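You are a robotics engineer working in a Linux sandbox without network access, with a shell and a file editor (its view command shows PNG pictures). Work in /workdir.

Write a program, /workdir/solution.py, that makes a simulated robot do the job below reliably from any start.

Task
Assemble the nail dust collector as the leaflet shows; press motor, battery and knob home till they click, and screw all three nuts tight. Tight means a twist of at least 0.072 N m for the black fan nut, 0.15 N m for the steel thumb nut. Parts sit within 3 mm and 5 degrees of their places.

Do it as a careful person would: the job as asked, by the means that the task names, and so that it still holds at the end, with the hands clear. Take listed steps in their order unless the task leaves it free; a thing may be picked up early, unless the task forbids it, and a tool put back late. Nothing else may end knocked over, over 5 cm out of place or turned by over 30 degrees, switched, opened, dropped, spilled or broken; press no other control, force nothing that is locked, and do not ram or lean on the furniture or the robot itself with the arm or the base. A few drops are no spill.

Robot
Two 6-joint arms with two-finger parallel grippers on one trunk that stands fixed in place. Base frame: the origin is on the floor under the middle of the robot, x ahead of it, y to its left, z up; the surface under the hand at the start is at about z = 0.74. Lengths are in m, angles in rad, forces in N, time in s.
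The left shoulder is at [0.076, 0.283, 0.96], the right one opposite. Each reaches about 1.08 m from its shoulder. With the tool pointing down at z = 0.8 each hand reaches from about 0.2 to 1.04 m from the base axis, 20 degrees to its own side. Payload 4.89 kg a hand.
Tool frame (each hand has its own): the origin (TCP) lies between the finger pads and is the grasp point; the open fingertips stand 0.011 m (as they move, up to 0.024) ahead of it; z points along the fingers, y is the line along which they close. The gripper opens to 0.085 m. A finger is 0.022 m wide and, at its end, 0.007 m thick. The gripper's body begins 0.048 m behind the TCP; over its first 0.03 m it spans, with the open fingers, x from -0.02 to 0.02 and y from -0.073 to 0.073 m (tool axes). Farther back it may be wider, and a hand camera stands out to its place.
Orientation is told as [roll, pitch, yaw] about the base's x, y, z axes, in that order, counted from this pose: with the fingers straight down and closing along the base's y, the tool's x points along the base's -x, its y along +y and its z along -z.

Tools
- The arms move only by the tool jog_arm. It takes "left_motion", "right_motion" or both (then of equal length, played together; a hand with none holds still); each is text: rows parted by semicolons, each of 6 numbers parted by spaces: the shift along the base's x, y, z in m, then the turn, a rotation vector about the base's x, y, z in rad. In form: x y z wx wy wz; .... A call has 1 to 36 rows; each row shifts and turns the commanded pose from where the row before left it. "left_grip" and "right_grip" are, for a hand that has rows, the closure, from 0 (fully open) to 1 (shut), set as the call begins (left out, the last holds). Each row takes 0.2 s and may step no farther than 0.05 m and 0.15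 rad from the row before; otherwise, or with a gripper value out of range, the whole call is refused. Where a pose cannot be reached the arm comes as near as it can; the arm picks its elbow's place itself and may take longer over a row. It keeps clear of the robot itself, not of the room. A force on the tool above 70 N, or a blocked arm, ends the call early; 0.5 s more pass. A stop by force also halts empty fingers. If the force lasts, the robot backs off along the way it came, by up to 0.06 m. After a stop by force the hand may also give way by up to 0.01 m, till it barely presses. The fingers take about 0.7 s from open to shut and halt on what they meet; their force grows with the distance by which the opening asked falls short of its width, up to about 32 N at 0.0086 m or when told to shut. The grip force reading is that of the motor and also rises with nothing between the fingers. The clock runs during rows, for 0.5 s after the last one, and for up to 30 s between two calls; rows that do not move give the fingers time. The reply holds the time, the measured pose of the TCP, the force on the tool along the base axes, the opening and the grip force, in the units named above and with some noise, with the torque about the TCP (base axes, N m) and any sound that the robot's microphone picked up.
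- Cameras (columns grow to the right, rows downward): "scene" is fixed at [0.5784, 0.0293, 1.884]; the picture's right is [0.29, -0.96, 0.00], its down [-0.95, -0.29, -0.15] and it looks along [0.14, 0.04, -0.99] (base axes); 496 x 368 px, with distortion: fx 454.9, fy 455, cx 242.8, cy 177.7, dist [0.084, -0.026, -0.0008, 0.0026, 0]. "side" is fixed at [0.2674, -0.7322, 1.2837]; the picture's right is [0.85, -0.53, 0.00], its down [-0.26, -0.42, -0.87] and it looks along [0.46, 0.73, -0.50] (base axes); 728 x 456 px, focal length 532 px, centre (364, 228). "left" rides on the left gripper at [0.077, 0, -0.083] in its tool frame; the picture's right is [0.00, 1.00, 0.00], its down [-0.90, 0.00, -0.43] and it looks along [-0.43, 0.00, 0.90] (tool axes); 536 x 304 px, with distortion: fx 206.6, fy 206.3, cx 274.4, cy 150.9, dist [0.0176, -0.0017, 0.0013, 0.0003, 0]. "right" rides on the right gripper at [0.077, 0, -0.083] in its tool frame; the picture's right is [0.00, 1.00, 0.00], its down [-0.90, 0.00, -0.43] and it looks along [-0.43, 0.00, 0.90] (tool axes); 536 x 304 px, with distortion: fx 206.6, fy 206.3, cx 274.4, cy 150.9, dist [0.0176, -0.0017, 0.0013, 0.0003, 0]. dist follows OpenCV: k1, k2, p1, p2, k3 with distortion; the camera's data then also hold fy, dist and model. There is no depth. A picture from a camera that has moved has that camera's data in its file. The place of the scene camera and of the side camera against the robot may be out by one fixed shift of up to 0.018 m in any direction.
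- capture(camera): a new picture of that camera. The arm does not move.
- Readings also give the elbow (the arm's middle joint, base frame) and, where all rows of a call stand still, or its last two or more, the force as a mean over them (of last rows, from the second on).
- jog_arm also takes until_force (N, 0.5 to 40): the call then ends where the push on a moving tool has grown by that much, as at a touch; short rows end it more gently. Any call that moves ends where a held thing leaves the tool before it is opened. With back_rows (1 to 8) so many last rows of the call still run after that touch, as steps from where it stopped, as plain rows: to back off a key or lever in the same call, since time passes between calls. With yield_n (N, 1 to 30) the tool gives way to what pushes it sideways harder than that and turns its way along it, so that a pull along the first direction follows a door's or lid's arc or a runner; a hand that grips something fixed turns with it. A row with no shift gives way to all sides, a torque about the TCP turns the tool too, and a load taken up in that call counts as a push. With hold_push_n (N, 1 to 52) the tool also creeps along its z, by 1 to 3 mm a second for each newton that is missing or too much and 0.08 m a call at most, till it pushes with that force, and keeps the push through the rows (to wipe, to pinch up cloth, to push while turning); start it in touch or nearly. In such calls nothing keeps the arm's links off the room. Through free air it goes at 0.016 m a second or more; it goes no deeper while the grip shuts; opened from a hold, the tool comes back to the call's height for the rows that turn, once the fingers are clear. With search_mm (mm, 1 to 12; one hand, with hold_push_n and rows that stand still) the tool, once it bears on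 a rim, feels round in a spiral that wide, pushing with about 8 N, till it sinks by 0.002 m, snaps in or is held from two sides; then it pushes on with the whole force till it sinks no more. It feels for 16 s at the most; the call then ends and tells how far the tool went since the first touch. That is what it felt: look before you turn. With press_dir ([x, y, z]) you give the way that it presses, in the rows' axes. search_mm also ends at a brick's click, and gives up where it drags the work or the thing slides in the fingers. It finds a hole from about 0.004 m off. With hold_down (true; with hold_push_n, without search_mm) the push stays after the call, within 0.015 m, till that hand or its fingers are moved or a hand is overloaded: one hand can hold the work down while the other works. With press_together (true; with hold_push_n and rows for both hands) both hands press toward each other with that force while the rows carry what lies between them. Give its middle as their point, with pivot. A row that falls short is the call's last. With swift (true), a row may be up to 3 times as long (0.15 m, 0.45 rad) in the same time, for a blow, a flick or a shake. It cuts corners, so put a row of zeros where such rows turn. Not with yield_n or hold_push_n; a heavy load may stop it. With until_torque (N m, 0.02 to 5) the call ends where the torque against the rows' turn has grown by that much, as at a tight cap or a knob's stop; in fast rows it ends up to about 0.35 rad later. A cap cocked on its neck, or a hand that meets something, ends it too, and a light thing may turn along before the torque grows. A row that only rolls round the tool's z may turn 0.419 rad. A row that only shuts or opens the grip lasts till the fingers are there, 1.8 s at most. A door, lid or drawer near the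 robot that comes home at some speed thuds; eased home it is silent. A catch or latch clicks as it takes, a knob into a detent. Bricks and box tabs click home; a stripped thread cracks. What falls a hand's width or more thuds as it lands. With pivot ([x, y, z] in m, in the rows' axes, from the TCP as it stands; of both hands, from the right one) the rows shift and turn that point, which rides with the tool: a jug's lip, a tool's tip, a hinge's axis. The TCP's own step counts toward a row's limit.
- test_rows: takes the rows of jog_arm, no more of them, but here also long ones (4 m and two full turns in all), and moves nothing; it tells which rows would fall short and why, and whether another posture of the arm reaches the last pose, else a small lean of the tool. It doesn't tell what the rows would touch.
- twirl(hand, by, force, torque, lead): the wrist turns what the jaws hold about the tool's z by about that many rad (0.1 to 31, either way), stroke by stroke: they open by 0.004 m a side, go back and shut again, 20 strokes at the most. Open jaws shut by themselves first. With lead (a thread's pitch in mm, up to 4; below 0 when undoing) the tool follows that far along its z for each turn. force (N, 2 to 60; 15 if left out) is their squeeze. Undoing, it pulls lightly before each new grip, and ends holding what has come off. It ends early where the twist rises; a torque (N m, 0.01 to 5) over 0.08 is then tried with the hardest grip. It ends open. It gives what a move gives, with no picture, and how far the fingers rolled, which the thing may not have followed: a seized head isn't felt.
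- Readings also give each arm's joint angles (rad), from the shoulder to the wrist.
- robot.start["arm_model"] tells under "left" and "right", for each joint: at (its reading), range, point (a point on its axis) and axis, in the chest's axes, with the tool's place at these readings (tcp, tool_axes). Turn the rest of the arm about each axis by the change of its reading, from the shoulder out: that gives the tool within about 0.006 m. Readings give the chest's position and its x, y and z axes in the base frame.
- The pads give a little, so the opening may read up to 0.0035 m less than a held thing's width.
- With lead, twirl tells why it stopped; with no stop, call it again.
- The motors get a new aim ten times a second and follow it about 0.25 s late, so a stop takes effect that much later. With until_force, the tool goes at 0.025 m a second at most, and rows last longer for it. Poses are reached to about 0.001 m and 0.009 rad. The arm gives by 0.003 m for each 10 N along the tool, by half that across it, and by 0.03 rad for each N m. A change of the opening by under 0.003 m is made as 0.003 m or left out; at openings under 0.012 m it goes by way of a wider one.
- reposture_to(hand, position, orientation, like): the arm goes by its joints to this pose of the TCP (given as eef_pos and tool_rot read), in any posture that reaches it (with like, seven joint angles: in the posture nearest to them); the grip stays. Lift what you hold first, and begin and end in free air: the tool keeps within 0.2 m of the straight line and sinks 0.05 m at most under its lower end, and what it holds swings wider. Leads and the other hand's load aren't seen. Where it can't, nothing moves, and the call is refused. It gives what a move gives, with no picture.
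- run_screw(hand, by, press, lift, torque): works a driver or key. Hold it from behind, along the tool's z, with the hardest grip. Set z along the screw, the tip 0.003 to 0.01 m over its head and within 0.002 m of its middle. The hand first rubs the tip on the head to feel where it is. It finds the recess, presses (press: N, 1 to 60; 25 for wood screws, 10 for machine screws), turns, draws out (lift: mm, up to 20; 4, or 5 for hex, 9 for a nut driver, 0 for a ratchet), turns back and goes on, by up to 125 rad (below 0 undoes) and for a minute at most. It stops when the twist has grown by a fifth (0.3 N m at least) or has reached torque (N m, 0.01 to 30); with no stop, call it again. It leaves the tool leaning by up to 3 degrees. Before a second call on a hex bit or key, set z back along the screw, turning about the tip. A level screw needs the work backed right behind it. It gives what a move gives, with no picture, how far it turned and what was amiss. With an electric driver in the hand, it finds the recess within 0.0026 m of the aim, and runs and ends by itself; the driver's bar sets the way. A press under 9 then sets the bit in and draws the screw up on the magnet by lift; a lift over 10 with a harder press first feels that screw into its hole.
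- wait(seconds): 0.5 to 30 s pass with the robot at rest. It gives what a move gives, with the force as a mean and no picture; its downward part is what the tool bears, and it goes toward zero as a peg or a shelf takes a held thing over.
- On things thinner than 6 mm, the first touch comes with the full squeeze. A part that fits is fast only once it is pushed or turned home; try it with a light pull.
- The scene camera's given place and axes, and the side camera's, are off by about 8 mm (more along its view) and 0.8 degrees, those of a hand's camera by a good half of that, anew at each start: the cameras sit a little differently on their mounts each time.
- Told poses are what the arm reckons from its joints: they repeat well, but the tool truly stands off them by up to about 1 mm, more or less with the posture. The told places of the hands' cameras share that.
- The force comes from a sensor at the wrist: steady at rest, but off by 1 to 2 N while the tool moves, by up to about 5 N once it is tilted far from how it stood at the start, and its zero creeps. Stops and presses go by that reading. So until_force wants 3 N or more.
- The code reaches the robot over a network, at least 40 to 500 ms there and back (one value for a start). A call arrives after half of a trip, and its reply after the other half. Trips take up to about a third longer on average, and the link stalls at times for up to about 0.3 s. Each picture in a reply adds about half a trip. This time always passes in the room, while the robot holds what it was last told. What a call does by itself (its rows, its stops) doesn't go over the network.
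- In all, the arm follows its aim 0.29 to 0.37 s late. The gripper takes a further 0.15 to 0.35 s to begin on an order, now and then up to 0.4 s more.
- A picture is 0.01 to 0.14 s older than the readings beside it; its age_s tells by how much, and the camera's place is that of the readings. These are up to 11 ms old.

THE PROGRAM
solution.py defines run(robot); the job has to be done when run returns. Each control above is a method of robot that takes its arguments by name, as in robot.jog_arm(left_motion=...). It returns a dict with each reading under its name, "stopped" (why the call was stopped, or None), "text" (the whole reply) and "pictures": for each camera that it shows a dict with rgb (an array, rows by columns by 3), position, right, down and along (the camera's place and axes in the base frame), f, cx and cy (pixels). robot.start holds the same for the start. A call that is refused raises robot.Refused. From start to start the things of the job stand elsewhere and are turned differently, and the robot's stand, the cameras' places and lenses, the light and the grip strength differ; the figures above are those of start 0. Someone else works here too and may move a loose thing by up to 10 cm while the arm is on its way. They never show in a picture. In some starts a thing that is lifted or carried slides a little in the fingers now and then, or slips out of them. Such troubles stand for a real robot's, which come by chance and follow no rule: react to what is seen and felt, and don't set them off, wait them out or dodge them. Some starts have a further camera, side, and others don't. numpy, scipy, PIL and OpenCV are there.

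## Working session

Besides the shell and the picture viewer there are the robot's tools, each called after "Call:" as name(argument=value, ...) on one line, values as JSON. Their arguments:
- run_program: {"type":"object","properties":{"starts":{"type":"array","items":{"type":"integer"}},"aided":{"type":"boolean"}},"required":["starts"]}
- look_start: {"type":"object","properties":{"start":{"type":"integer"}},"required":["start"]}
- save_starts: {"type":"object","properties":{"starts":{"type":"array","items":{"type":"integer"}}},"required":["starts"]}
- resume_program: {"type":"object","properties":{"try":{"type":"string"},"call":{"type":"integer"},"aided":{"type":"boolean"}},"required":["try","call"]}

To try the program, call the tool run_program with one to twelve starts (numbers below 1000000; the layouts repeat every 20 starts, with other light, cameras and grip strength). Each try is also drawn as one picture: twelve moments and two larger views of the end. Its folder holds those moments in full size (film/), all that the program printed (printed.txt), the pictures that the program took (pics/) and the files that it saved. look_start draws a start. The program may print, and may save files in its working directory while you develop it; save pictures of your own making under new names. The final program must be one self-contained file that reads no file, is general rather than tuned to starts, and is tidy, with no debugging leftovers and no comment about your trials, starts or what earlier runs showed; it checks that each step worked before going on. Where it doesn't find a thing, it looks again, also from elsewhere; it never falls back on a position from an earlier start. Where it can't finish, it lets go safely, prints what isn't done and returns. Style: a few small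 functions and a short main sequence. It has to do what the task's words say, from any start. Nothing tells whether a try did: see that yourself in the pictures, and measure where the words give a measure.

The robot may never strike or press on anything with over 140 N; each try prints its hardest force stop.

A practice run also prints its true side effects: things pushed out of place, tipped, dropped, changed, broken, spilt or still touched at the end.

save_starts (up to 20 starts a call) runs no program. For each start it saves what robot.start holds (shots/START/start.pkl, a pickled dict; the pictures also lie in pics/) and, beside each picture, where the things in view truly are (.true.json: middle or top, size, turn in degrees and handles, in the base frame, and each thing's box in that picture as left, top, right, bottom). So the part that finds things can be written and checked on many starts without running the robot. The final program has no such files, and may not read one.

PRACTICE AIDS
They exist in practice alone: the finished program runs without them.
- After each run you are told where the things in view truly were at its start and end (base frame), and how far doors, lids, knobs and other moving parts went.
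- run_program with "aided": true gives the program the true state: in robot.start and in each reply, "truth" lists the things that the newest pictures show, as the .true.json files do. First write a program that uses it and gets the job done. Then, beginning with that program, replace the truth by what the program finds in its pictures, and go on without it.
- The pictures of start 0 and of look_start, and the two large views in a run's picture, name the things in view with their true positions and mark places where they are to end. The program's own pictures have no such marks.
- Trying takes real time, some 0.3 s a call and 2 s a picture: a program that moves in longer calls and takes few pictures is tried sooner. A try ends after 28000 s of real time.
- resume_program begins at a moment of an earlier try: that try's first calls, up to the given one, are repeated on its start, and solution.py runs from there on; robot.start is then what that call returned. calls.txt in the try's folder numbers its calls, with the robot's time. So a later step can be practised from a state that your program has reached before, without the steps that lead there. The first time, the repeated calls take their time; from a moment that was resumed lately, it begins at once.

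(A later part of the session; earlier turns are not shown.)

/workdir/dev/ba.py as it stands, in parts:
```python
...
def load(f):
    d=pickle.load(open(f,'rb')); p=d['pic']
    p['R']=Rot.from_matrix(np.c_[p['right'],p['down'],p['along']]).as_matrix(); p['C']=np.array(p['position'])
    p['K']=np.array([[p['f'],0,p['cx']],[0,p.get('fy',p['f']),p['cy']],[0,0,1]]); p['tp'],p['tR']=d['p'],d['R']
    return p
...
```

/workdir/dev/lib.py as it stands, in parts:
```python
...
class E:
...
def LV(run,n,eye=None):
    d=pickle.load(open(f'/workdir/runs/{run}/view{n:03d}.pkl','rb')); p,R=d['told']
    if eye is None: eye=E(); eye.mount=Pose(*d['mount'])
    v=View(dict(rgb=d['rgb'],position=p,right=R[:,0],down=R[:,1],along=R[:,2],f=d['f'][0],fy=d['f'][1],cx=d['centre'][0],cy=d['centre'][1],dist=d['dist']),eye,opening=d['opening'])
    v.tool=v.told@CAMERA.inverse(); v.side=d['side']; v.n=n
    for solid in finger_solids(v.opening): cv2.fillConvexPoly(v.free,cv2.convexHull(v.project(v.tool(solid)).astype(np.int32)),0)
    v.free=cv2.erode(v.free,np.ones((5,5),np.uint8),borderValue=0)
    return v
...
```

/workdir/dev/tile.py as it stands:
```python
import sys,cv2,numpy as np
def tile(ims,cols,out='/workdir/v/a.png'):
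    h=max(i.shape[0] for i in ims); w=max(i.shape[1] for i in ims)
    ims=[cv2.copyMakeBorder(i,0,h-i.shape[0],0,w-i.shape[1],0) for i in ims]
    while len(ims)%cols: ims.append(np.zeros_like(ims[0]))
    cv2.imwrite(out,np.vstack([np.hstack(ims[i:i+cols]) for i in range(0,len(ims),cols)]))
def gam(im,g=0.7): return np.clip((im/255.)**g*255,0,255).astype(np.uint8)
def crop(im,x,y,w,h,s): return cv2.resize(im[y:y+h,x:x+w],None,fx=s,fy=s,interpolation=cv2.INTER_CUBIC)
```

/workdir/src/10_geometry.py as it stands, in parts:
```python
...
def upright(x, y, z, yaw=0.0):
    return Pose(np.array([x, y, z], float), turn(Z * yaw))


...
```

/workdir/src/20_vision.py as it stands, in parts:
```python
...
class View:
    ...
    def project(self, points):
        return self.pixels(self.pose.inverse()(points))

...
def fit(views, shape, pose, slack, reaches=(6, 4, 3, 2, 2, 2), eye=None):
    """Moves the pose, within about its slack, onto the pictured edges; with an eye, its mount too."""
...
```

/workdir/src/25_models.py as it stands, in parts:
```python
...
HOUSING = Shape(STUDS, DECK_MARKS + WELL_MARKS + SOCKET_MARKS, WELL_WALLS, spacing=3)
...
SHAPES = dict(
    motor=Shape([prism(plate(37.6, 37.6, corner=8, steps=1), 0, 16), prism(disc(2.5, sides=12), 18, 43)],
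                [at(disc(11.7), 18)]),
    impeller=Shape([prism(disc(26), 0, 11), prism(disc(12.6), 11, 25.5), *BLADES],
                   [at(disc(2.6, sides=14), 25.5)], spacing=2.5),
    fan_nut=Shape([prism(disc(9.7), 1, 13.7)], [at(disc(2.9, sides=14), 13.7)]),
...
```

```bash
cd /workdir && ls runs/013_start31/film | head -30; python3 - <<'E'
import json,glob
for s in range(20):
    seen={}
    for f in glob.glob(f'shots/{s}/pics/*.true.json'):
        for t in json.load(open(f))['things']: seen[(t['name'],tuple(t['centre']))]=t
    for (n,c),t in sorted(seen.items()):
        if not any(k in n for k in ('nut','fan','pad','knob','grille','filter','battery','housing','collector parts')): print(s,n,c,t['size'],t['yaw'],t['tilt'],t['foot_top_z'])
E
```

```text
00_0s.png
01_11s.png
02_27s.png
03_40s.png
04_60s.png
05_74s.png
06_94s.png
07_105s.png
08_126s.png
09_142s.png
10_172s.png
11_187s.png
2 dust collector leaflet (0.863, -0.01, 0.873) [0.42, 0.193, 0.265] -90.0 0 [0.74, 1.005]
4 dust collector leaflet (0.876, -0.025, 0.873) [0.42, 0.193, 0.265] -90.0 0 [0.74, 1.005]
8 dust collector leaflet (0.872, -0.099, 0.873) [0.42, 0.193, 0.265] -90.0 0 [0.74, 1.005]
12 dust collector leaflet (0.935, 0.05, 0.873) [0.42, 0.193, 0.265] -90.0 0 [0.74, 1.005]
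13 dust collector leaflet (0.918, 0.018, 0.873) [0.42, 0.193, 0.265] -91.0 0 [0.74, 1.005]
16 dust collector leaflet (0.868, 0.044, 0.873) [0.42, 0.193, 0.265] -89.0 0 [0.74, 1.005]
18 dust collector leaflet (0.871, 0.036, 0.873) [0.42, 0.193, 0.265] -90.0 0 [0.74, 1.005]
19 dust collector leaflet (0.878, 0.035, 0.873) [0.42, 0.193, 0.265] -89.0 0 [0.74, 1.005]
```

View /workdir/runs/013_start31/film.png

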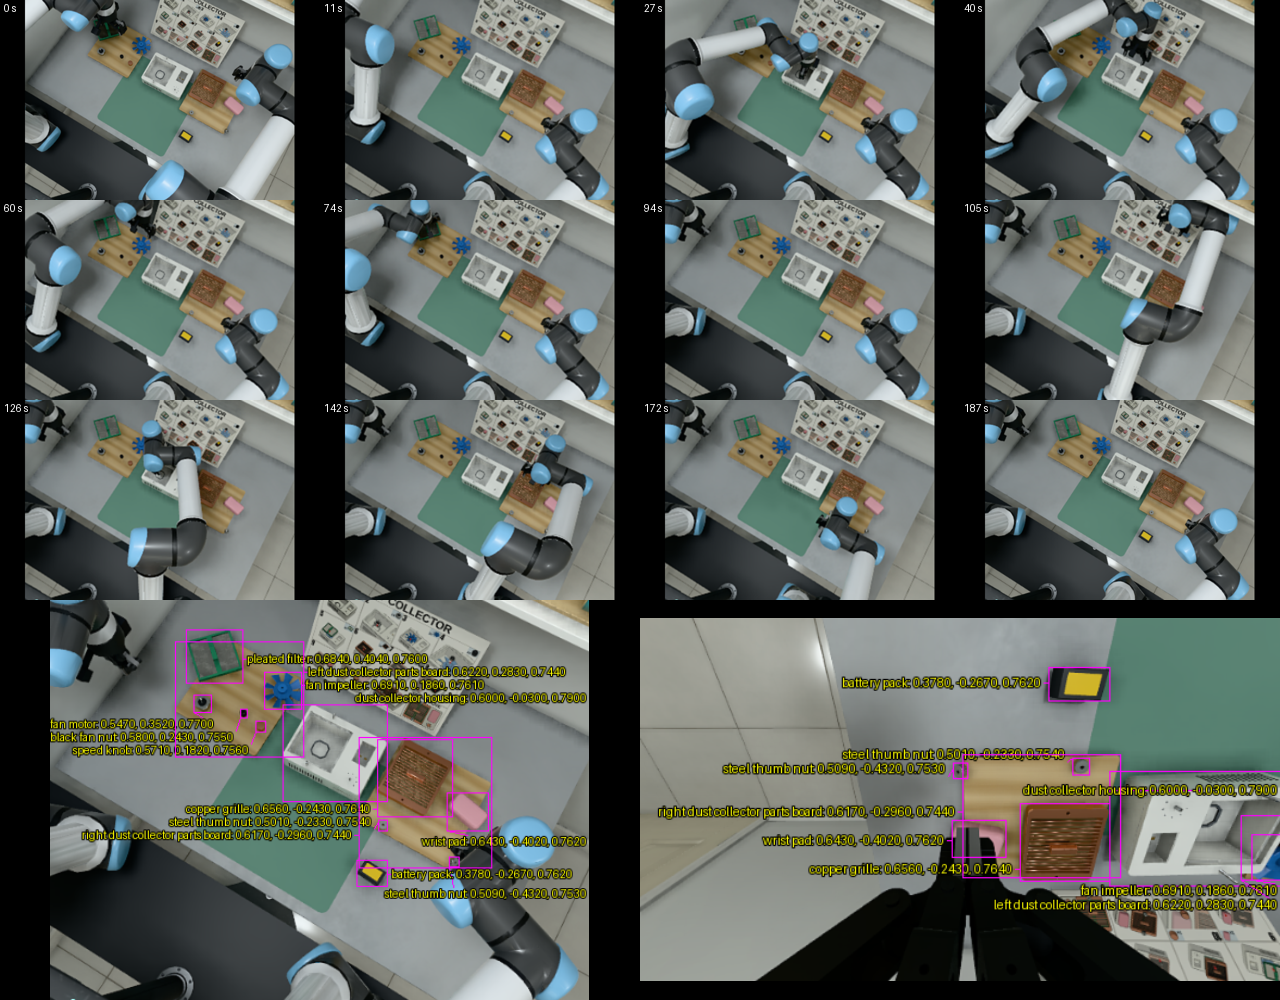

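```bash
cd /workdir && python3 - <<'E'
import pickle,glob
seen={}
for f in sorted(glob.glob('runs/01[03]_*/view*.pkl')):
    d=pickle.load(open(f,'rb'))
    for t in d['truth'] or []:
        if not any(k in t['name'] for k in ('nut','fan','pad','knob','grille','filter','battery','collector parts')):
            seen[(f.split('/')[1],t['name'])]=t
for (r,n),t in sorted(seen.items()): print(r,n,t['centre'],t['size'],t['yaw'],t['foot_top_z'])
E
grep -rl "display shelf" runs/*/pics/*.json shots/*/pics/*.json 2>/dev/null | head; ls runs/013_start31/pics | head -5; ls start0/pics
```

```text
010_start20 dust collector housing [0.727, 0.034, 0.79] [0.224, 0.164, 0.1] -105.0 [0.74, 0.84]
010_start20 dust collector leaflet [0.967, 0.13, 0.873] [0.42, 0.193, 0.265] -89.0 [0.74, 1.005]
010_start21 dust collector housing [0.771, 0.029, 0.79] [0.224, 0.164, 0.1] -104.0 [0.74, 0.84]
010_start21 dust collector leaflet [1.026, -0.014, 0.873] [0.42, 0.193, 0.265] -88.0 [0.74, 1.005]
010_start22 dust collector housing [0.606, -0.029, 0.79] [0.224, 0.164, 0.1] -92.0 [0.74, 0.84]
010_start22 dust collector leaflet [0.863, -0.01, 0.873] [0.42, 0.193, 0.265] -90.0 [0.74, 1.005]
010_start23 dust collector housing [0.66, 0.077, 0.79] [0.224, 0.164, 0.1] -84.0 [0.74, 0.84]
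010_start23 dust collector leaflet [0.913, 0.09, 0.873] [0.42, 0.193, 0.265] -90.0 [0.74, 1.005]
010_start23 left polish display parts board [0.898, 0.362, 1.473] [0.26, 0.26, 0.026] -90.0 [1.46, 1.486]
010_start23 marble display foot [0.898, 0.09, 1.469] [0.22, 0.2, 0.018] -90.0 [1.46, 1.478]
010_start23 right polish display parts board [0.898, -0.182, 1.464] [0.26, 0.26, 0.008] -90.0 [1.46, 1.468]
010_start23 square brown gel bottle [0.794, -0.284, 1.5] [0.026, 0.026, 0.064] -90.0 [1.468, 1.532]
010_start23 white display shelf [0.898, -0.152, 1.476] [0.206, 0.042, 0.016] 0.0 [1.468, 1.484]
010_start24 dust collector housing [0.599, -0.005, 0.79] [0.224, 0.164, 0.1] -89.0 [0.74, 0.84]
010_start24 dust collector leaflet [0.876, -0.025, 0.873] [0.42, 0.193, 0.265] -90.0 [0.74, 1.005]
010_start25 dust collector housing [0.672, 0.056, 0.79] [0.224, 0.164, 0.1] -91.0 [0.74, 0.84]
010_start25 dust collector leaflet [0.933, 0.05, 0.873] [0.42, 0.193, 0.265] -91.0 [0.74, 1.005]
010_start26 dust collector housing [0.648, -0.026, 0.79] [0.224, 0.164, 0.1] -92.0 [0.74, 0.84]
010_start26 dust collector leaflet [0.926, -0.018, 0.873] [0.42, 0.193, 0.265] -89.0 [0.74, 1.005]
010_start27 dust collector housing [0.631, 0.0, 0.79] [0.224, 0.164, 0.1] -81.0 [0.74, 0.84]
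010_start27 dust collector leaflet [0.87, -0.005, 0.873] [0.42, 0.193, 0.265] -92.0 [0.74, 1.005]
010_start28 dust collector housing [0.625, -0.013, 0.79] [0.224, 0.164, 0.1] -87.0 [0.74, 0.84]
010_start28 dust collector leaflet [0.872, -0.1, 0.873] [0.42, 0.193, 0.265] -90.0 [0.74, 1.005]
010_start29 dust collector housing [0.707, -0.027, 0.79] [0.224, 0.164, 0.1] -87.0 [0.74, 0.84]
010_start29 dust collector leaflet [0.975, -0.01, 0.873] [0.42, 0.193, 0.265] -90.0 [0.74, 1.005]
010_start29 left polish display parts board [0.948, 0.262, 1.473] [0.26, 0.26, 0.026] -90.0 [1.46, 1.486]
013_start30 dust collector housing [0.629, -0.018, 0.79] [0.224, 0.164, 0.1] -93.0 [0.74, 0.84]
013_start30 dust collector leaflet [0.88, -0.023, 0.873] [0.42, 0.193, 0.265] -90.0 [0.74, 1.005]
013_start31 dust collector housing [0.6, -0.03, 0.79] [0.224, 0.164, 0.1] -88.0 [0.74, 0.84]
013_start31 dust collector leaflet [0.883, -0.025, 0.873] [0.42, 0.193, 0.265] -89.0 [0.74, 1.005]
013_start31 right polish display parts board [0.848, -0.282, 1.464] [0.26, 0.26, 0.008] -90.0 [1.46, 1.468]
013_start31 white display shelf [0.848, -0.252, 1.476] [0.206, 0.042, 0.016] 0.0 [1.468, 1.484]
013_start32 dust collector housing [0.67, 0.033, 0.79] [0.224, 0.164, 0.1] -84.0 [0.74, 0.84]
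013_start32 dust collector leaflet [0.935, 0.05, 0.873] [0.42, 0.193, 0.265] -90.0 [0.74, 1.005]
013_start32 left polish display parts board [0.898, 0.312, 1.473] [0.26, 0.26, 0.026] -90.0 [1.46, 1.486]
013_start32 marble display foot [0.898, 0.04, 1.469] [0.22, 0.2, 0.018] -90.0 [1.46, 1.478]
013_start32 white display shelf [0.898, 0.214, 1.476] [0.206, 0.042, 0.016] 0.0 [1.468, 1.484]
013_start33 dust collector housing [0.67, -0.021, 0.79] [0.224, 0.164, 0.1] -95.0 [0.74, 0.84]
013_start33 dust collector leaflet [0.918, 0.019, 0.873] [0.42, 0.193, 0.265] -91.0 [0.74, 1.005]
013_start34 dust collector housing [0.653, 0.054, 0.79] [0.224, 0.164, 0.1] -89.0 [0.74, 0.84]
013_start34 dust collector leaflet [0.923, 0.114, 0.873] [0.42, 0.193, 0.265] -89.0 [0.74, 1.005]
013_start35 dust collector housing [0.671, 0.006, 0.79] [0.224, 0.164, 0.1] -78.0 [0.74, 0.84]
013_start35 dust collector leaflet [0.931, 0.016, 0.873] [0.42, 0.193, 0.265] -89.0 [0.74, 1.005]
013_start35 left polish display parts board [0.898, 0.262, 1.473] [0.26, 0.26, 0.026] -90.0 [1.46, 1.486]
013_start35 marble display foot [0.898, -0.01, 1.469] [0.22, 0.2, 0.018] -90.0 [1.46, 1.478]
013_start35 right polish display parts board [0.898, -0.282, 1.464] [0.26, 0.26, 0.008] -90.0 [1.46, 1.468]
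013_start35 square pink gel bottle [0.846, -0.322, 1.5] [0.026, 0.026, 0.064] -90.0 [1.468, 1.532]
013_start35 square teal gel bottle [0.794, -0.322, 1.5] [0.026, 0.026, 0.064] -90.0 [1.468, 1.532]
013_start35 white display shelf [0.898, -0.18, 1.476] [0.206, 0.042, 0.016] 0.0 [1.468, 1.484]
013_start36 dust collector housing [0.634, -0.026, 0.79] [0.224, 0.164, 0.1] -95.0 [0.74, 0.84]
013_start36 dust collector leaflet [0.868, 0.044, 0.873] [0.42, 0.193, 0.265] -89.0 [0.74, 1.005]
013_start37 dust collector housing [0.861, 0.029, 0.79] [0.224, 0.164, 0.1] -81.0 [0.74, 0.84]
013_start37 dust collector leaflet [1.126, 0.015, 0.873] [0.42, 0.193, 0.265] -89.0 [0.74, 1.005]
013_start38 dust collector housing [0.636, -0.016, 0.79] [0.224, 0.164, 0.1] -102.0 [0.74, 0.84]
013_start38 dust collector leaflet [0.871, 0.036, 0.873] [0.42, 0.193, 0.265] -90.0 [0.74, 1.005]
013_start38 marble display foot [0.848, -0.01, 1.469] [0.22, 0.2, 0.018] -90.0 [1.46, 1.478]
013_start38 right polish display parts board [0.848, -0.282, 1.464] [0.26, 0.26, 0.008] -90.0 [1.46, 1.468]
013_start38 square orange gel bottle [0.796, -0.384, 1.5] [0.026, 0.026, 0.064] -90.0 [1.468, 1.532]
013_start38 white display shelf [0.848, -0.18, 1.476] [0.206, 0.042, 0.016] 0.0 [1.468, 1.484]
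013_start39 dust collector housing [0.669, -0.013, 0.79] [0.224, 0.164, 0.1] -91.0 [0.74, 0.84]
013_start39 dust collector leaflet [0.878, 0.035, 0.873] [0.42, 0.193, 0.265] -89.0 [0.74, 1.005]
013_start39 left polish display parts board [0.848, 0.262, 1.473] [0.26, 0.26, 0.026] -90.0 [1.46, 1.486]
000_left.json
000_left.png
000_right.json
000_right.png
000_scene.json
000_left.json
000_left.png
000_right.json
000_right.png
000_scene.json
000_scene.png
000_side.json
000_side.png
```

```bash
cd /workdir && cat > /tmp/m.py <<'E'
from tile import *
import glob
fs=sorted(glob.glob('/workdir/shots/*/pics/000_side.png'))
print(fs)
tile([cv2.imread(f) for f in fs[:6]],2)
E
./py /tmp/m.py
```

```text
['/workdir/shots/0/pics/000_side.png', '/workdir/shots/1/pics/000_side.png', '/workdir/shots/10/pics/000_side.png', '/workdir/shots/11/pics/000_side.png', '/workdir/shots/12/pics/000_side.png', '/workdir/shots/13/pics/000_side.png', '/workdir/shots/14/pics/000_side.png', '/workdir/shots/15/pics/000_side.png', '/workdir/shots/16/pics/000_side.png', '/workdir/shots/17/pics/000_side.png', '/workdir/shots/18/pics/000_side.png', '/workdir/shots/19/pics/000_side.png', '/workdir/shots/2/pics/000_side.png', '/workdir/shots/3/pics/000_side.png', '/workdir/shots/4/pics/000_side.png', '/workdir/shots/5/pics/000_side.png', '/workdir/shots/6/pics/000_side.png', '/workdir/shots/7/pics/000_side.png', '/workdir/shots/8/pics/000_side.png', '/workdir/shots/9/pics/000_side.png']
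```

View /workdir/v/a.png

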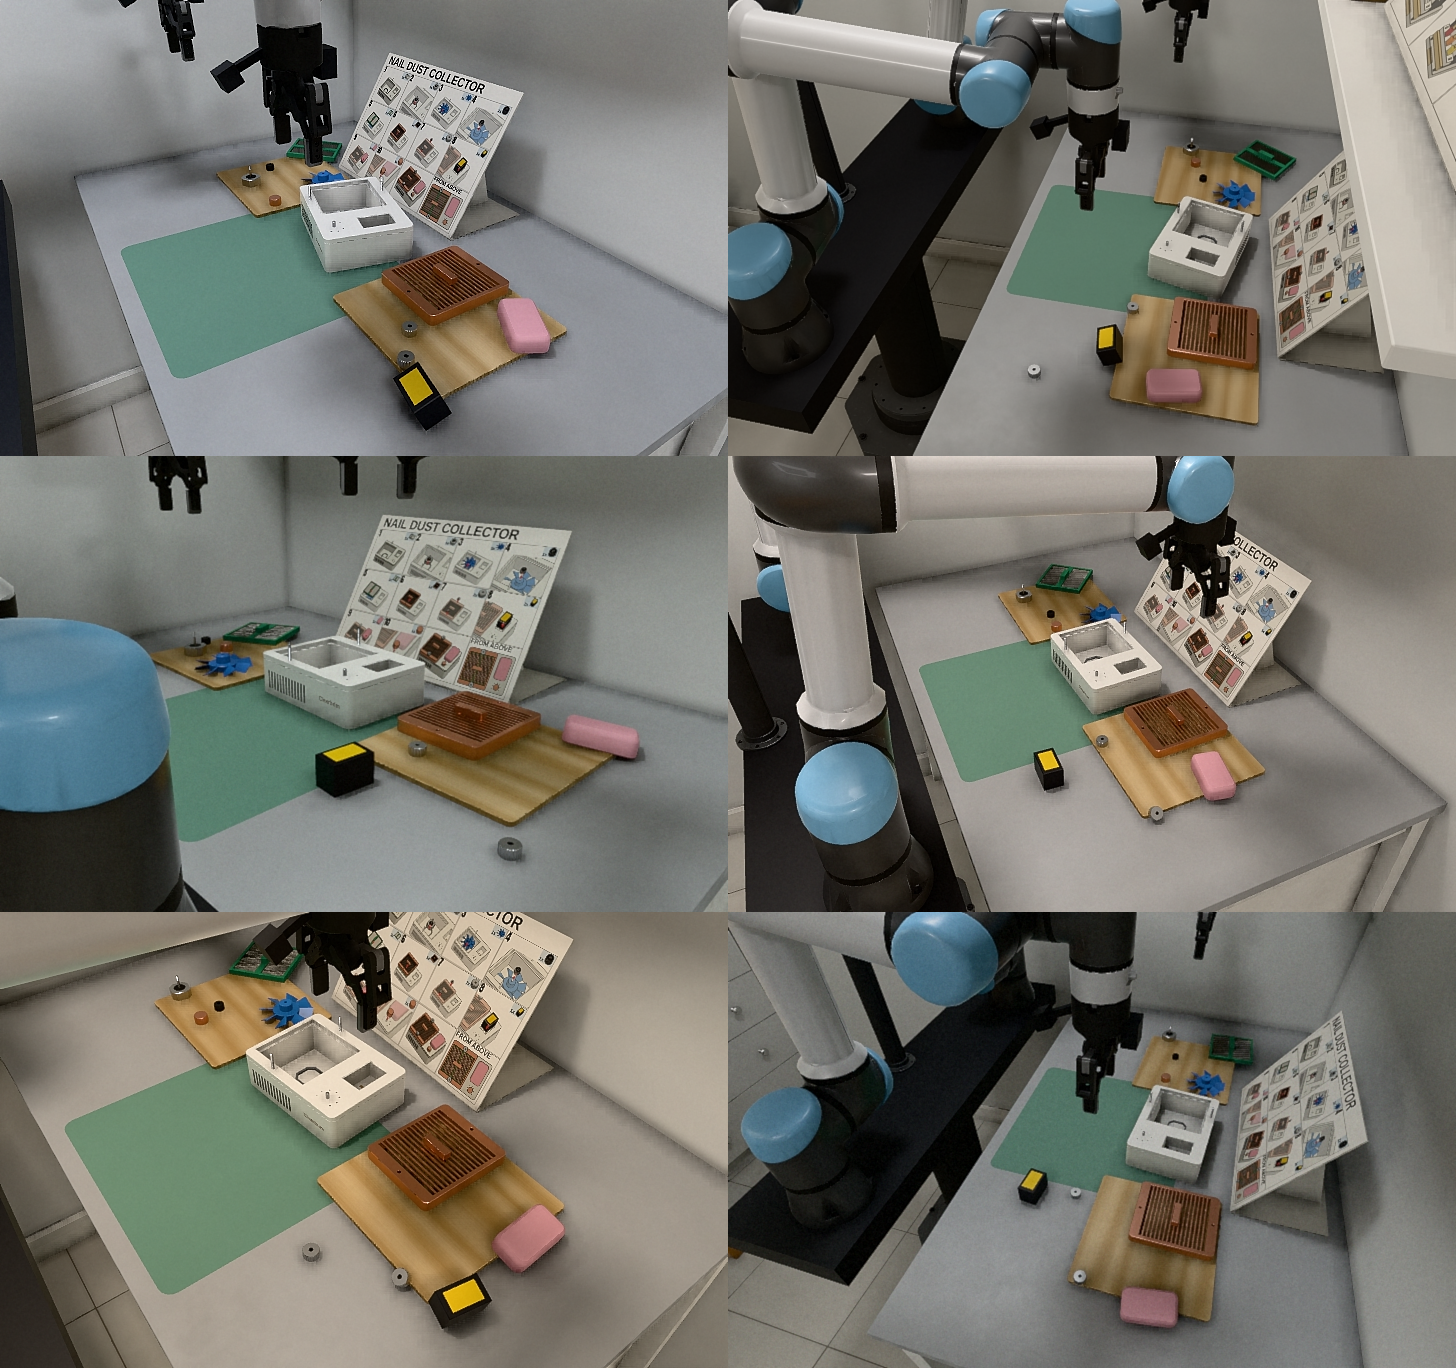

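```bash
cd /workdir && python3 - <<'E'
import pickle,numpy as np
np.set_printoptions(precision=3,suppress=True)
d=pickle.load(open('shots/0/start.pkl','rb'))
m=d['arm_model']['left']
print(m if not isinstance(m,dict) else {k:v for k,v in m.items()})
for s in range(20):
    d=pickle.load(open(f'shots/{s}/start.pkl','rb')); print(s,d['left_eef_pos'],d['right_eef_pos'],d['left_tool_rot'],d['right_tool_rot'],list(d['pictures']))
E
cat > /tmp/m.py <<'E'
from lib import *
ims=[]
for run in ('010_start22','013_start37'):
  for n in (0,1,2,4):
    ims.append(cv2.resize(LV(run,n).rgb[:,:,::-1],None,fx=1.4,fy=1.4,interpolation=cv2.INTER_CUBIC))
tile(ims,2)
E
./py /tmp/m.py
```

```text
{'at': [-0.11659, -0.06004, 0.0, 1.83609, 1.77622, 1.57097, -0.11641], 'range': [[-2.96706, 2.96706], [-1.65806, 1.95477], [0.0, 0.0], [0.03491, 2.86234], [-1.15192, 4.76475], [-2.96706, 2.96706], [-3.05433, 3.05433]], 'point': [[0.06, 0.42, 0.0], [0.076, 0.2829, 0.0], [0.076, 0.2829, 0.0], [0.0355, 0.4101, 0.4242], [0.4167, 0.4547, 0.3444], [0.4314, 0.3286, 0.3444], [0.5308, 0.3402, 0.2444]], 'axis': [[0.0, 0.0, -1.0], [-0.1162, 0.9932, 0.0], [0.0, 0.0, 0.0], [-0.1162, 0.9932, 0.0], [0.1162, -0.9932, 0.0], [0.9932, 0.1162, 0.0003], [-0.0003, -0.0001, 1.0]], 'slides': [False, False, False, False, False, False, False], 'tcp': [0.5308, 0.3402, 0.1023], 'tool_axes': [[-1.0, -0.0002, -0.0003], [-0.0002, 1.0, 0.0001], [0.0003, 0.0001, -1.0]]}
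0 [0.5308, 0.3404, 1.0623] [0.5425, -0.1412, 1.0224] [0.0, 0.0, 0.0] [0.0, 0.0, 0.0] ['scene', 'right', 'left', 'side']
1 [0.6628, 0.384, 1.0659] [0.5823, -0.2341, 1.0927] [0.002, -0.002, -0.002] [0.0, 0.0, 0.0] ['scene', 'right', 'left', 'side']
2 [0.6036, 0.2148, 1.1137] [0.5646, -0.2594, 1.0576] [0.0, 0.0, 0.0] [0.0, 0.0, 0.0] ['scene', 'right', 'left', 'side']
3 [0.4967, 0.3474, 1.0542] [0.5468, -0.1196, 1.0456] [0.0, 0.0, 0.0] [0.0, 0.0, 0.002] ['scene', 'right', 'left', 'side']
4 [0.6598, 0.3646, 1.0189] [0.5357, -0.1651, 1.0443] [0.0, 0.0, 0.0] [0.0, 0.0, 0.0] ['scene', 'right', 'left', 'side']
5 [0.516, 0.2943, 1.0565] [0.536, -0.1629, 1.0212] [0.0, 0.0, 0.0] [0.002, 0.002, 0.001] ['scene', 'right', 'left', 'side']
6 [0.586, 0.2684, 1.1074] [0.5101, -0.2327, 1.0651] [0.0, 0.0, 0.0] [0.0, -0.002, 0.004] ['scene', 'right', 'left', 'side']
7 [0.5644, 0.3456, 1.0324] [0.556, -0.266, 1.0363] [0.0, 0.0, 0.0] [0.0, 0.0, 0.0] ['scene', 'right', 'left', 'side']
8 [0.6976, 0.2845, 1.0055] [0.6152, -0.3054, 1.049] [0.0, 0.0, 0.002] [0.0, 0.0, 0.0] ['scene', 'right', 'left', 'side']
9 [0.5157, 0.2196, 1.093] [0.534, -0.1712, 1.02] [0.0, 0.0, 0.0] [0.0, -0.002, 0.0] ['scene', 'right', 'left', 'side']
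10 [0.5065, 0.2406, 1.0397] [0.5269, -0.1919, 1.0808] [0.002, 0.004, -0.002] [0.0, 0.0, 0.0] ['scene', 'right', 'left', 'side']
11 [0.5315, 0.1778, 1.0807] [0.6073, -0.3246, 1.0977] [0.0, 0.002, 0.002] [0.0, 0.0, 0.002] ['scene', 'right', 'left', 'side']
12 [0.6862, 0.3765, 1.0149] [0.5864, -0.1443, 1.0515] [0.0, 0.0, 0.0] [0.0, 0.002, 0.002] ['scene', 'right', 'left', 'side']
13 [0.6449, 0.2499, 1.0999] [0.5579, -0.2791, 1.0839] [0.0, 0.0, 0.002] [0.0, 0.0, 0.0] ['scene', 'right', 'left', 'side']
14 [0.5102, 0.3355, 1.0683] [0.6536, -0.2264, 1.0604] [0.0, 0.0, 0.0] [0.0, 0.002, 0.001] ['scene', 'right', 'left', 'side']
15 [0.5795, 0.322, 1.0744] [0.609, -0.1806, 1.094] [0.0, 0.0, 0.001] [0.0, 0.0, 0.0] ['scene', 'right', 'left', 'side']
16 [0.6409, 0.3013, 1.0288] [0.526, -0.2959, 1.01] [0.0, 0.0, 0.0] [0.0, 0.0, 0.0] ['scene', 'right', 'left', 'side']
17 [0.5883, 0.2722, 1.0299] [0.6159, -0.2276, 1.0789] [-0.002, 0.002, 0.0] [0.0, 0.002, 0.0] ['scene', 'right', 'left', 'side']
18 [0.6145, 0.266, 1.017] [0.5286, -0.1864, 1.0173] [0.0, 0.0, 0.0] [0.0, 0.0, 0.0] ['scene', 'right', 'left', 'side']
19 [0.5257, 0.1954, 1.0123] [0.5711, -0.2095, 1.0956] [0.0, 0.0, 0.0] [0.0, 0.002, 0.0] ['scene', 'right', 'left', 'side']
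```

View /workdir/v/a.png

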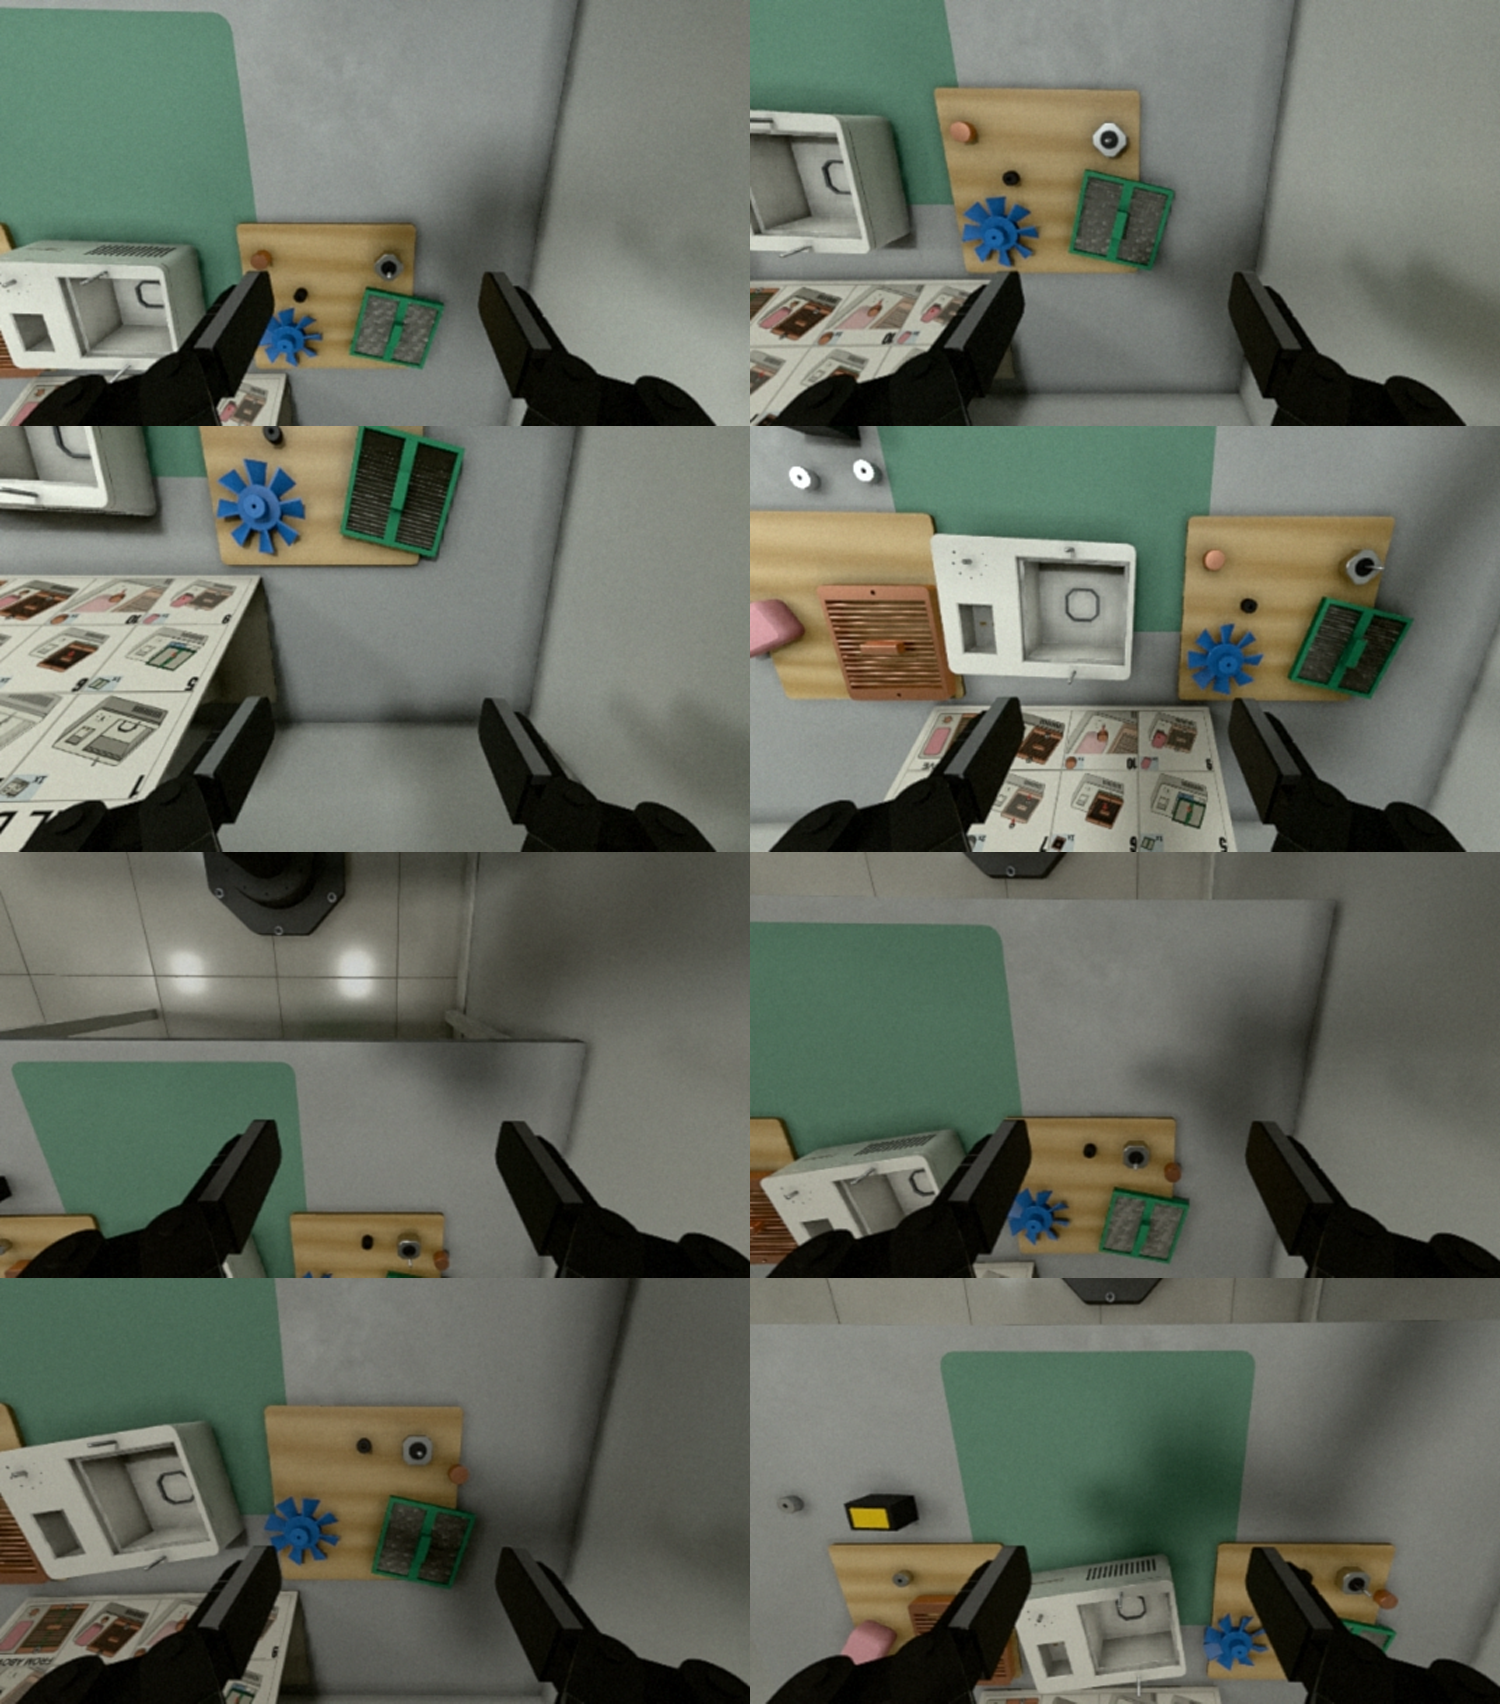

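```bash
cd /workdir && cat >> dev/lib.py <<'E'
import os
NAMES={'fan motor':'motor','fan impeller':'impeller','black fan nut':'fan_nut','pleated filter':'filter','copper grille':'grille','steel thumb nut':'thumb_nut','battery pack':'battery','wrist pad':'pad','speed knob':'knob','dust collector housing':'housing','dust collector leaflet':'leaflet','left dust collector parts board':'board','right dust collector parts board':'board'}
SURVEYS=sorted([os.path.basename(p) for p in glob.glob('/workdir/runs/01[03]_*')],key=lambda s:int(s.split('start')[1]))
def load(run):
    eyes={'left':E(),'right':E()}; vs=[]; T={}
    for f in sorted(glob.glob(f'/workdir/runs/{run}/view*.pkl')):
        d=pickle.load(open(f,'rb')); v=LV(run,int(f[-7:-4]),eyes[d['side']]); v.tag=d.get('tag'); vs.append(v)
        for t in d.get('truth') or []:
            if t['name'] in NAMES:
                l=T.setdefault(NAMES[t['name']],[])
                if not any(np.linalg.norm(np.array(u['centre'])-t['centre'])<.005 for u in l): l.append(t)
    return vs,T,eyes
def tpose(t): return upright(*t['centre'][:2],t['foot_top_z'][0],np.radians(t['yaw']))
def calib(vs,T,eyes):
    for side,e in eyes.items():
        fit([v for v in vs if v.side==side and v.tag=='cal'],HOUSING,tpose(T['housing'][0]),[.01,.01,.0005,.002,.002,.1],reaches=(14,12,10,8,6,4,3,2,2,2),eye=e)
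E
cat > /tmp/c.py <<'E'
from lib import *
import pickle
out={}
for run in SURVEYS:
    vs,T,eyes=load(run); calib(vs,T,eyes)
    pickle.dump({k:(e.mount.p,e.mount.R) for k,e in eyes.items()},open(f'/workdir/runs/{run}/mounts.pkl','wb'))
    line=[]
    for v in vs:
        if v.tag=='high':
            im=cv2.blur(v.rgb.astype(np.float32),(3,3))+4
            px=im[v.free>0]; sat=px.max(1)/px.min(1)
            ref=np.median(px[sat<1.25],0)
            if v.n%1==0 and len(line)<4: line.append(ref.round())
            for name,l in T.items():
                for t in l:
                    if name in SHAPES and not t['tilt']:
                        m=np.zeros(im.shape[:2],np.uint8); cv2.fillConvexPoly(m,cv2.convexHull(v.project(tpose(t)(SHAPES[name].corners)).round().astype(np.int32)),1)
                        m=cv2.erode(m,np.ones((3,3),np.uint8))&v.free
                        if m.sum()>15: p=im[m>0]/ref; out.setdefault(name,[]).append(p[np.random.choice(len(p),40)])
            p=px/ref; out.setdefault('all',[]).append(p[np.random.choice(len(p),300)])
    print(run,[ (e.mount.p*1e3).round(1) for e in eyes.values()],line)
pickle.dump({k:np.vstack(l) for k,l in out.items()},open('/tmp/cols.pkl','wb'))
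E
time ./py /tmp/c.py
cat > /tmp/d.py <<'E'
from tile import *
import pickle
C=pickle.load(open('/tmp/cols.pkl','rb')); ims=[]
for k,p in C.items():
    l=np.log(p); a=l[:,0]-l[:,1]; b=l[:,2]-l[:,1]; y=l.mean(1)
    for u,w,lab in ((a,b,'r/g vs b/g'),(a,y/1.6,'r/g vs lum')):
        im=np.full((300,300,3),255,np.uint8)
        for t in np.arange(-1.5,1.6,.5):
            c=(0,0,0) if t==0 else (210,210,210); cv2.line(im,(int(150+t*100),0),(int(150+t*100),300),c); cv2.line(im,(0,int(150+t*100)),(300,int(150+t*100)),c)
        for x,z,q in zip(u,w,p): cv2.circle(im,(int(150+x*100),int(150-z*100)),1,tuple(int(min(220,c*110)) for c in q[::-1]),-1)
        cv2.putText(im,k+' '+lab,(4,14),0,.5,(0,0,255)); ims.append(im)
tile(ims,6)
E
./py /tmp/d.py
```

```text
010_start20 [array([-3.6, -1.3, -6.4]), array([ 1.5,  1.5, -2.6])] [array([149., 153., 145.], dtype=float32), array([162., 167., 158.], dtype=float32), array([157., 160., 151.], dtype=float32), array([163., 166., 159.], dtype=float32)]
010_start21 [array([ 0.1,  4.7, -0.5]), array([ 1. , -2.7,  3.1])] [array([158., 156., 129.], dtype=float32), array([115., 114.,  99.], dtype=float32), array([92., 92., 92.], dtype=float32), array([87., 89., 87.], dtype=float32)]
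010_start22 [array([ 2.6, -2. , -0.5]), array([ 2.7, -2.8,  1.8])] [array([131., 136., 130.], dtype=float32), array([132., 136., 130.], dtype=float32), array([135., 139., 132.], dtype=float32), array([132., 136., 127.], dtype=float32)]
010_start23 [array([0.1, 5. , 2.6]), array([-3.7, -1.6, -5.3])] [array([140., 138., 128.], dtype=float32), array([131., 129., 119.], dtype=float32), array([143., 141., 130.], dtype=float32), array([153., 151., 139.], dtype=float32)]
010_start24 [array([-0.1, -1.2, -4.7]), array([  0.2,   2.8, -12. ])] [array([125., 128., 124.], dtype=float32), array([127., 130., 124.], dtype=float32), array([119., 122., 118.], dtype=float32), array([124., 126., 120.], dtype=float32)]
010_start25 [array([1.9, 1.2, 6.4]), array([-3. , -1.9,  1.7])] [array([136., 143., 139.], dtype=float32), array([134., 140., 136.], dtype=float32), array([131., 136., 132.], dtype=float32), array([149., 154., 151.], dtype=float32)]
010_start26 [array([5.6, 0.5, 8.2]), array([ 3.2, -2.2, -2.5])] [array([122., 122., 122.], dtype=float32), array([128., 129., 129.], dtype=float32), array([111., 111., 111.], dtype=float32), array([121., 120., 120.], dtype=float32)]
010_start27 [array([-2.6,  2.4,  4.6]), array([ 3.3, -1.1,  4.4])] [array([159., 157., 154.], dtype=float32), array([156., 152., 148.], dtype=float32), array([137., 133., 130.], dtype=float32), array([151., 146., 143.], dtype=float32)]
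010_start28 [array([ 1.9,  2.1, -8.8]), array([ 4.4, -6.1,  7.8])] [array([143., 145., 149.], dtype=float32), array([148., 149., 152.], dtype=float32), array([134., 134., 137.], dtype=float32), array([134., 134., 137.], dtype=float32)]
010_start29 [array([ -0.3,   2.3, -10.8]), array([-1. , -1.5, -0.1])] [array([131., 127., 122.], dtype=float32), array([143., 139., 134.], dtype=float32), array([130., 127., 122.], dtype=float32), array([128., 124., 120.], dtype=float32)]
013_start30 [array([-4.4, -2.5,  3.7]), array([-0.7, -2.9,  1. ])] [array([142., 139., 132.], dtype=float32), array([143., 139., 131.], dtype=float32), array([126., 122., 116.], dtype=float32), array([133., 128., 121.], dtype=float32)]
013_start31 [array([0.2, 2.5, 3.9]), array([ 0.4, -1. , -2.9])] [array([138., 144., 143.], dtype=float32), array([137., 143., 140.], dtype=float32), array([130., 136., 133.], dtype=float32), array([129., 134., 132.], dtype=float32)]
013_start32 [array([-1.4,  0.4,  6.1]), array([ 1.2, -3. ,  6.1])] [array([132., 133., 129.], dtype=float32), array([144., 145., 137.], dtype=float32), array([132., 132., 126.], dtype=float32), array([143., 142., 136.], dtype=float32)]
013_start33 [array([ 4. , -4.1,  6.2]), array([-5.1,  0.7,  1.3])] [array([136., 133., 125.], dtype=float32), array([134., 131., 122.], dtype=float32), array([124., 121., 113.], dtype=float32), array([124., 120., 112.], dtype=float32)]
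013_start34 [array([ 0.8, -0.5,  9.7]), array([ 3.7,  0.5, -6.8])] [array([152., 157., 155.], dtype=float32), array([155., 160., 155.], dtype=float32), array([147., 150., 146.], dtype=float32), array([153., 156., 152.], dtype=float32)]
013_start35 [array([1.8, 2.6, 3.4]), array([ 3.8,  3. , -3.3])] [array([188., 196., 189.], dtype=float32), array([182., 190., 181.], dtype=float32), array([185., 192., 184.], dtype=float32), array([181., 187., 180.], dtype=float32)]
013_start36 [array([ 4.5, -0.2, -2.6]), array([-0.6, -1.8,  0.6])] [array([119., 115., 103.], dtype=float32), array([117., 113., 100.], dtype=float32), array([107., 103.,  90.], dtype=float32), array([126., 121., 107.], dtype=float32)]
013_start37 [array([-1.4,  0.1,  5.3]), array([-0.5, -2. ,  1.2])] [array([116., 117., 107.], dtype=float32), array([107., 108., 100.], dtype=float32), array([94., 95., 88.], dtype=float32), array([111., 112., 104.], dtype=float32)]
013_start38 [array([-3.2, -0.9, -4.7]), array([-0.7,  1.8,  0.6])] [array([152., 157., 153.], dtype=float32), array([159., 165., 159.], dtype=float32), array([132., 135., 131.], dtype=float32), array([143., 147., 142.], dtype=float32)]
013_start39 [array([-4.8, -3.2,  6.6]), array([ 4.1, -1. , -1.2])] [array([126., 123., 116.], dtype=float32), array([136., 133., 125.], dtype=float32), array([120., 117., 109.], dtype=float32), array([123., 119., 110.], dtype=float32)]
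real	0m9.692s
user	0m9.626s
sys	0m0.252s
```

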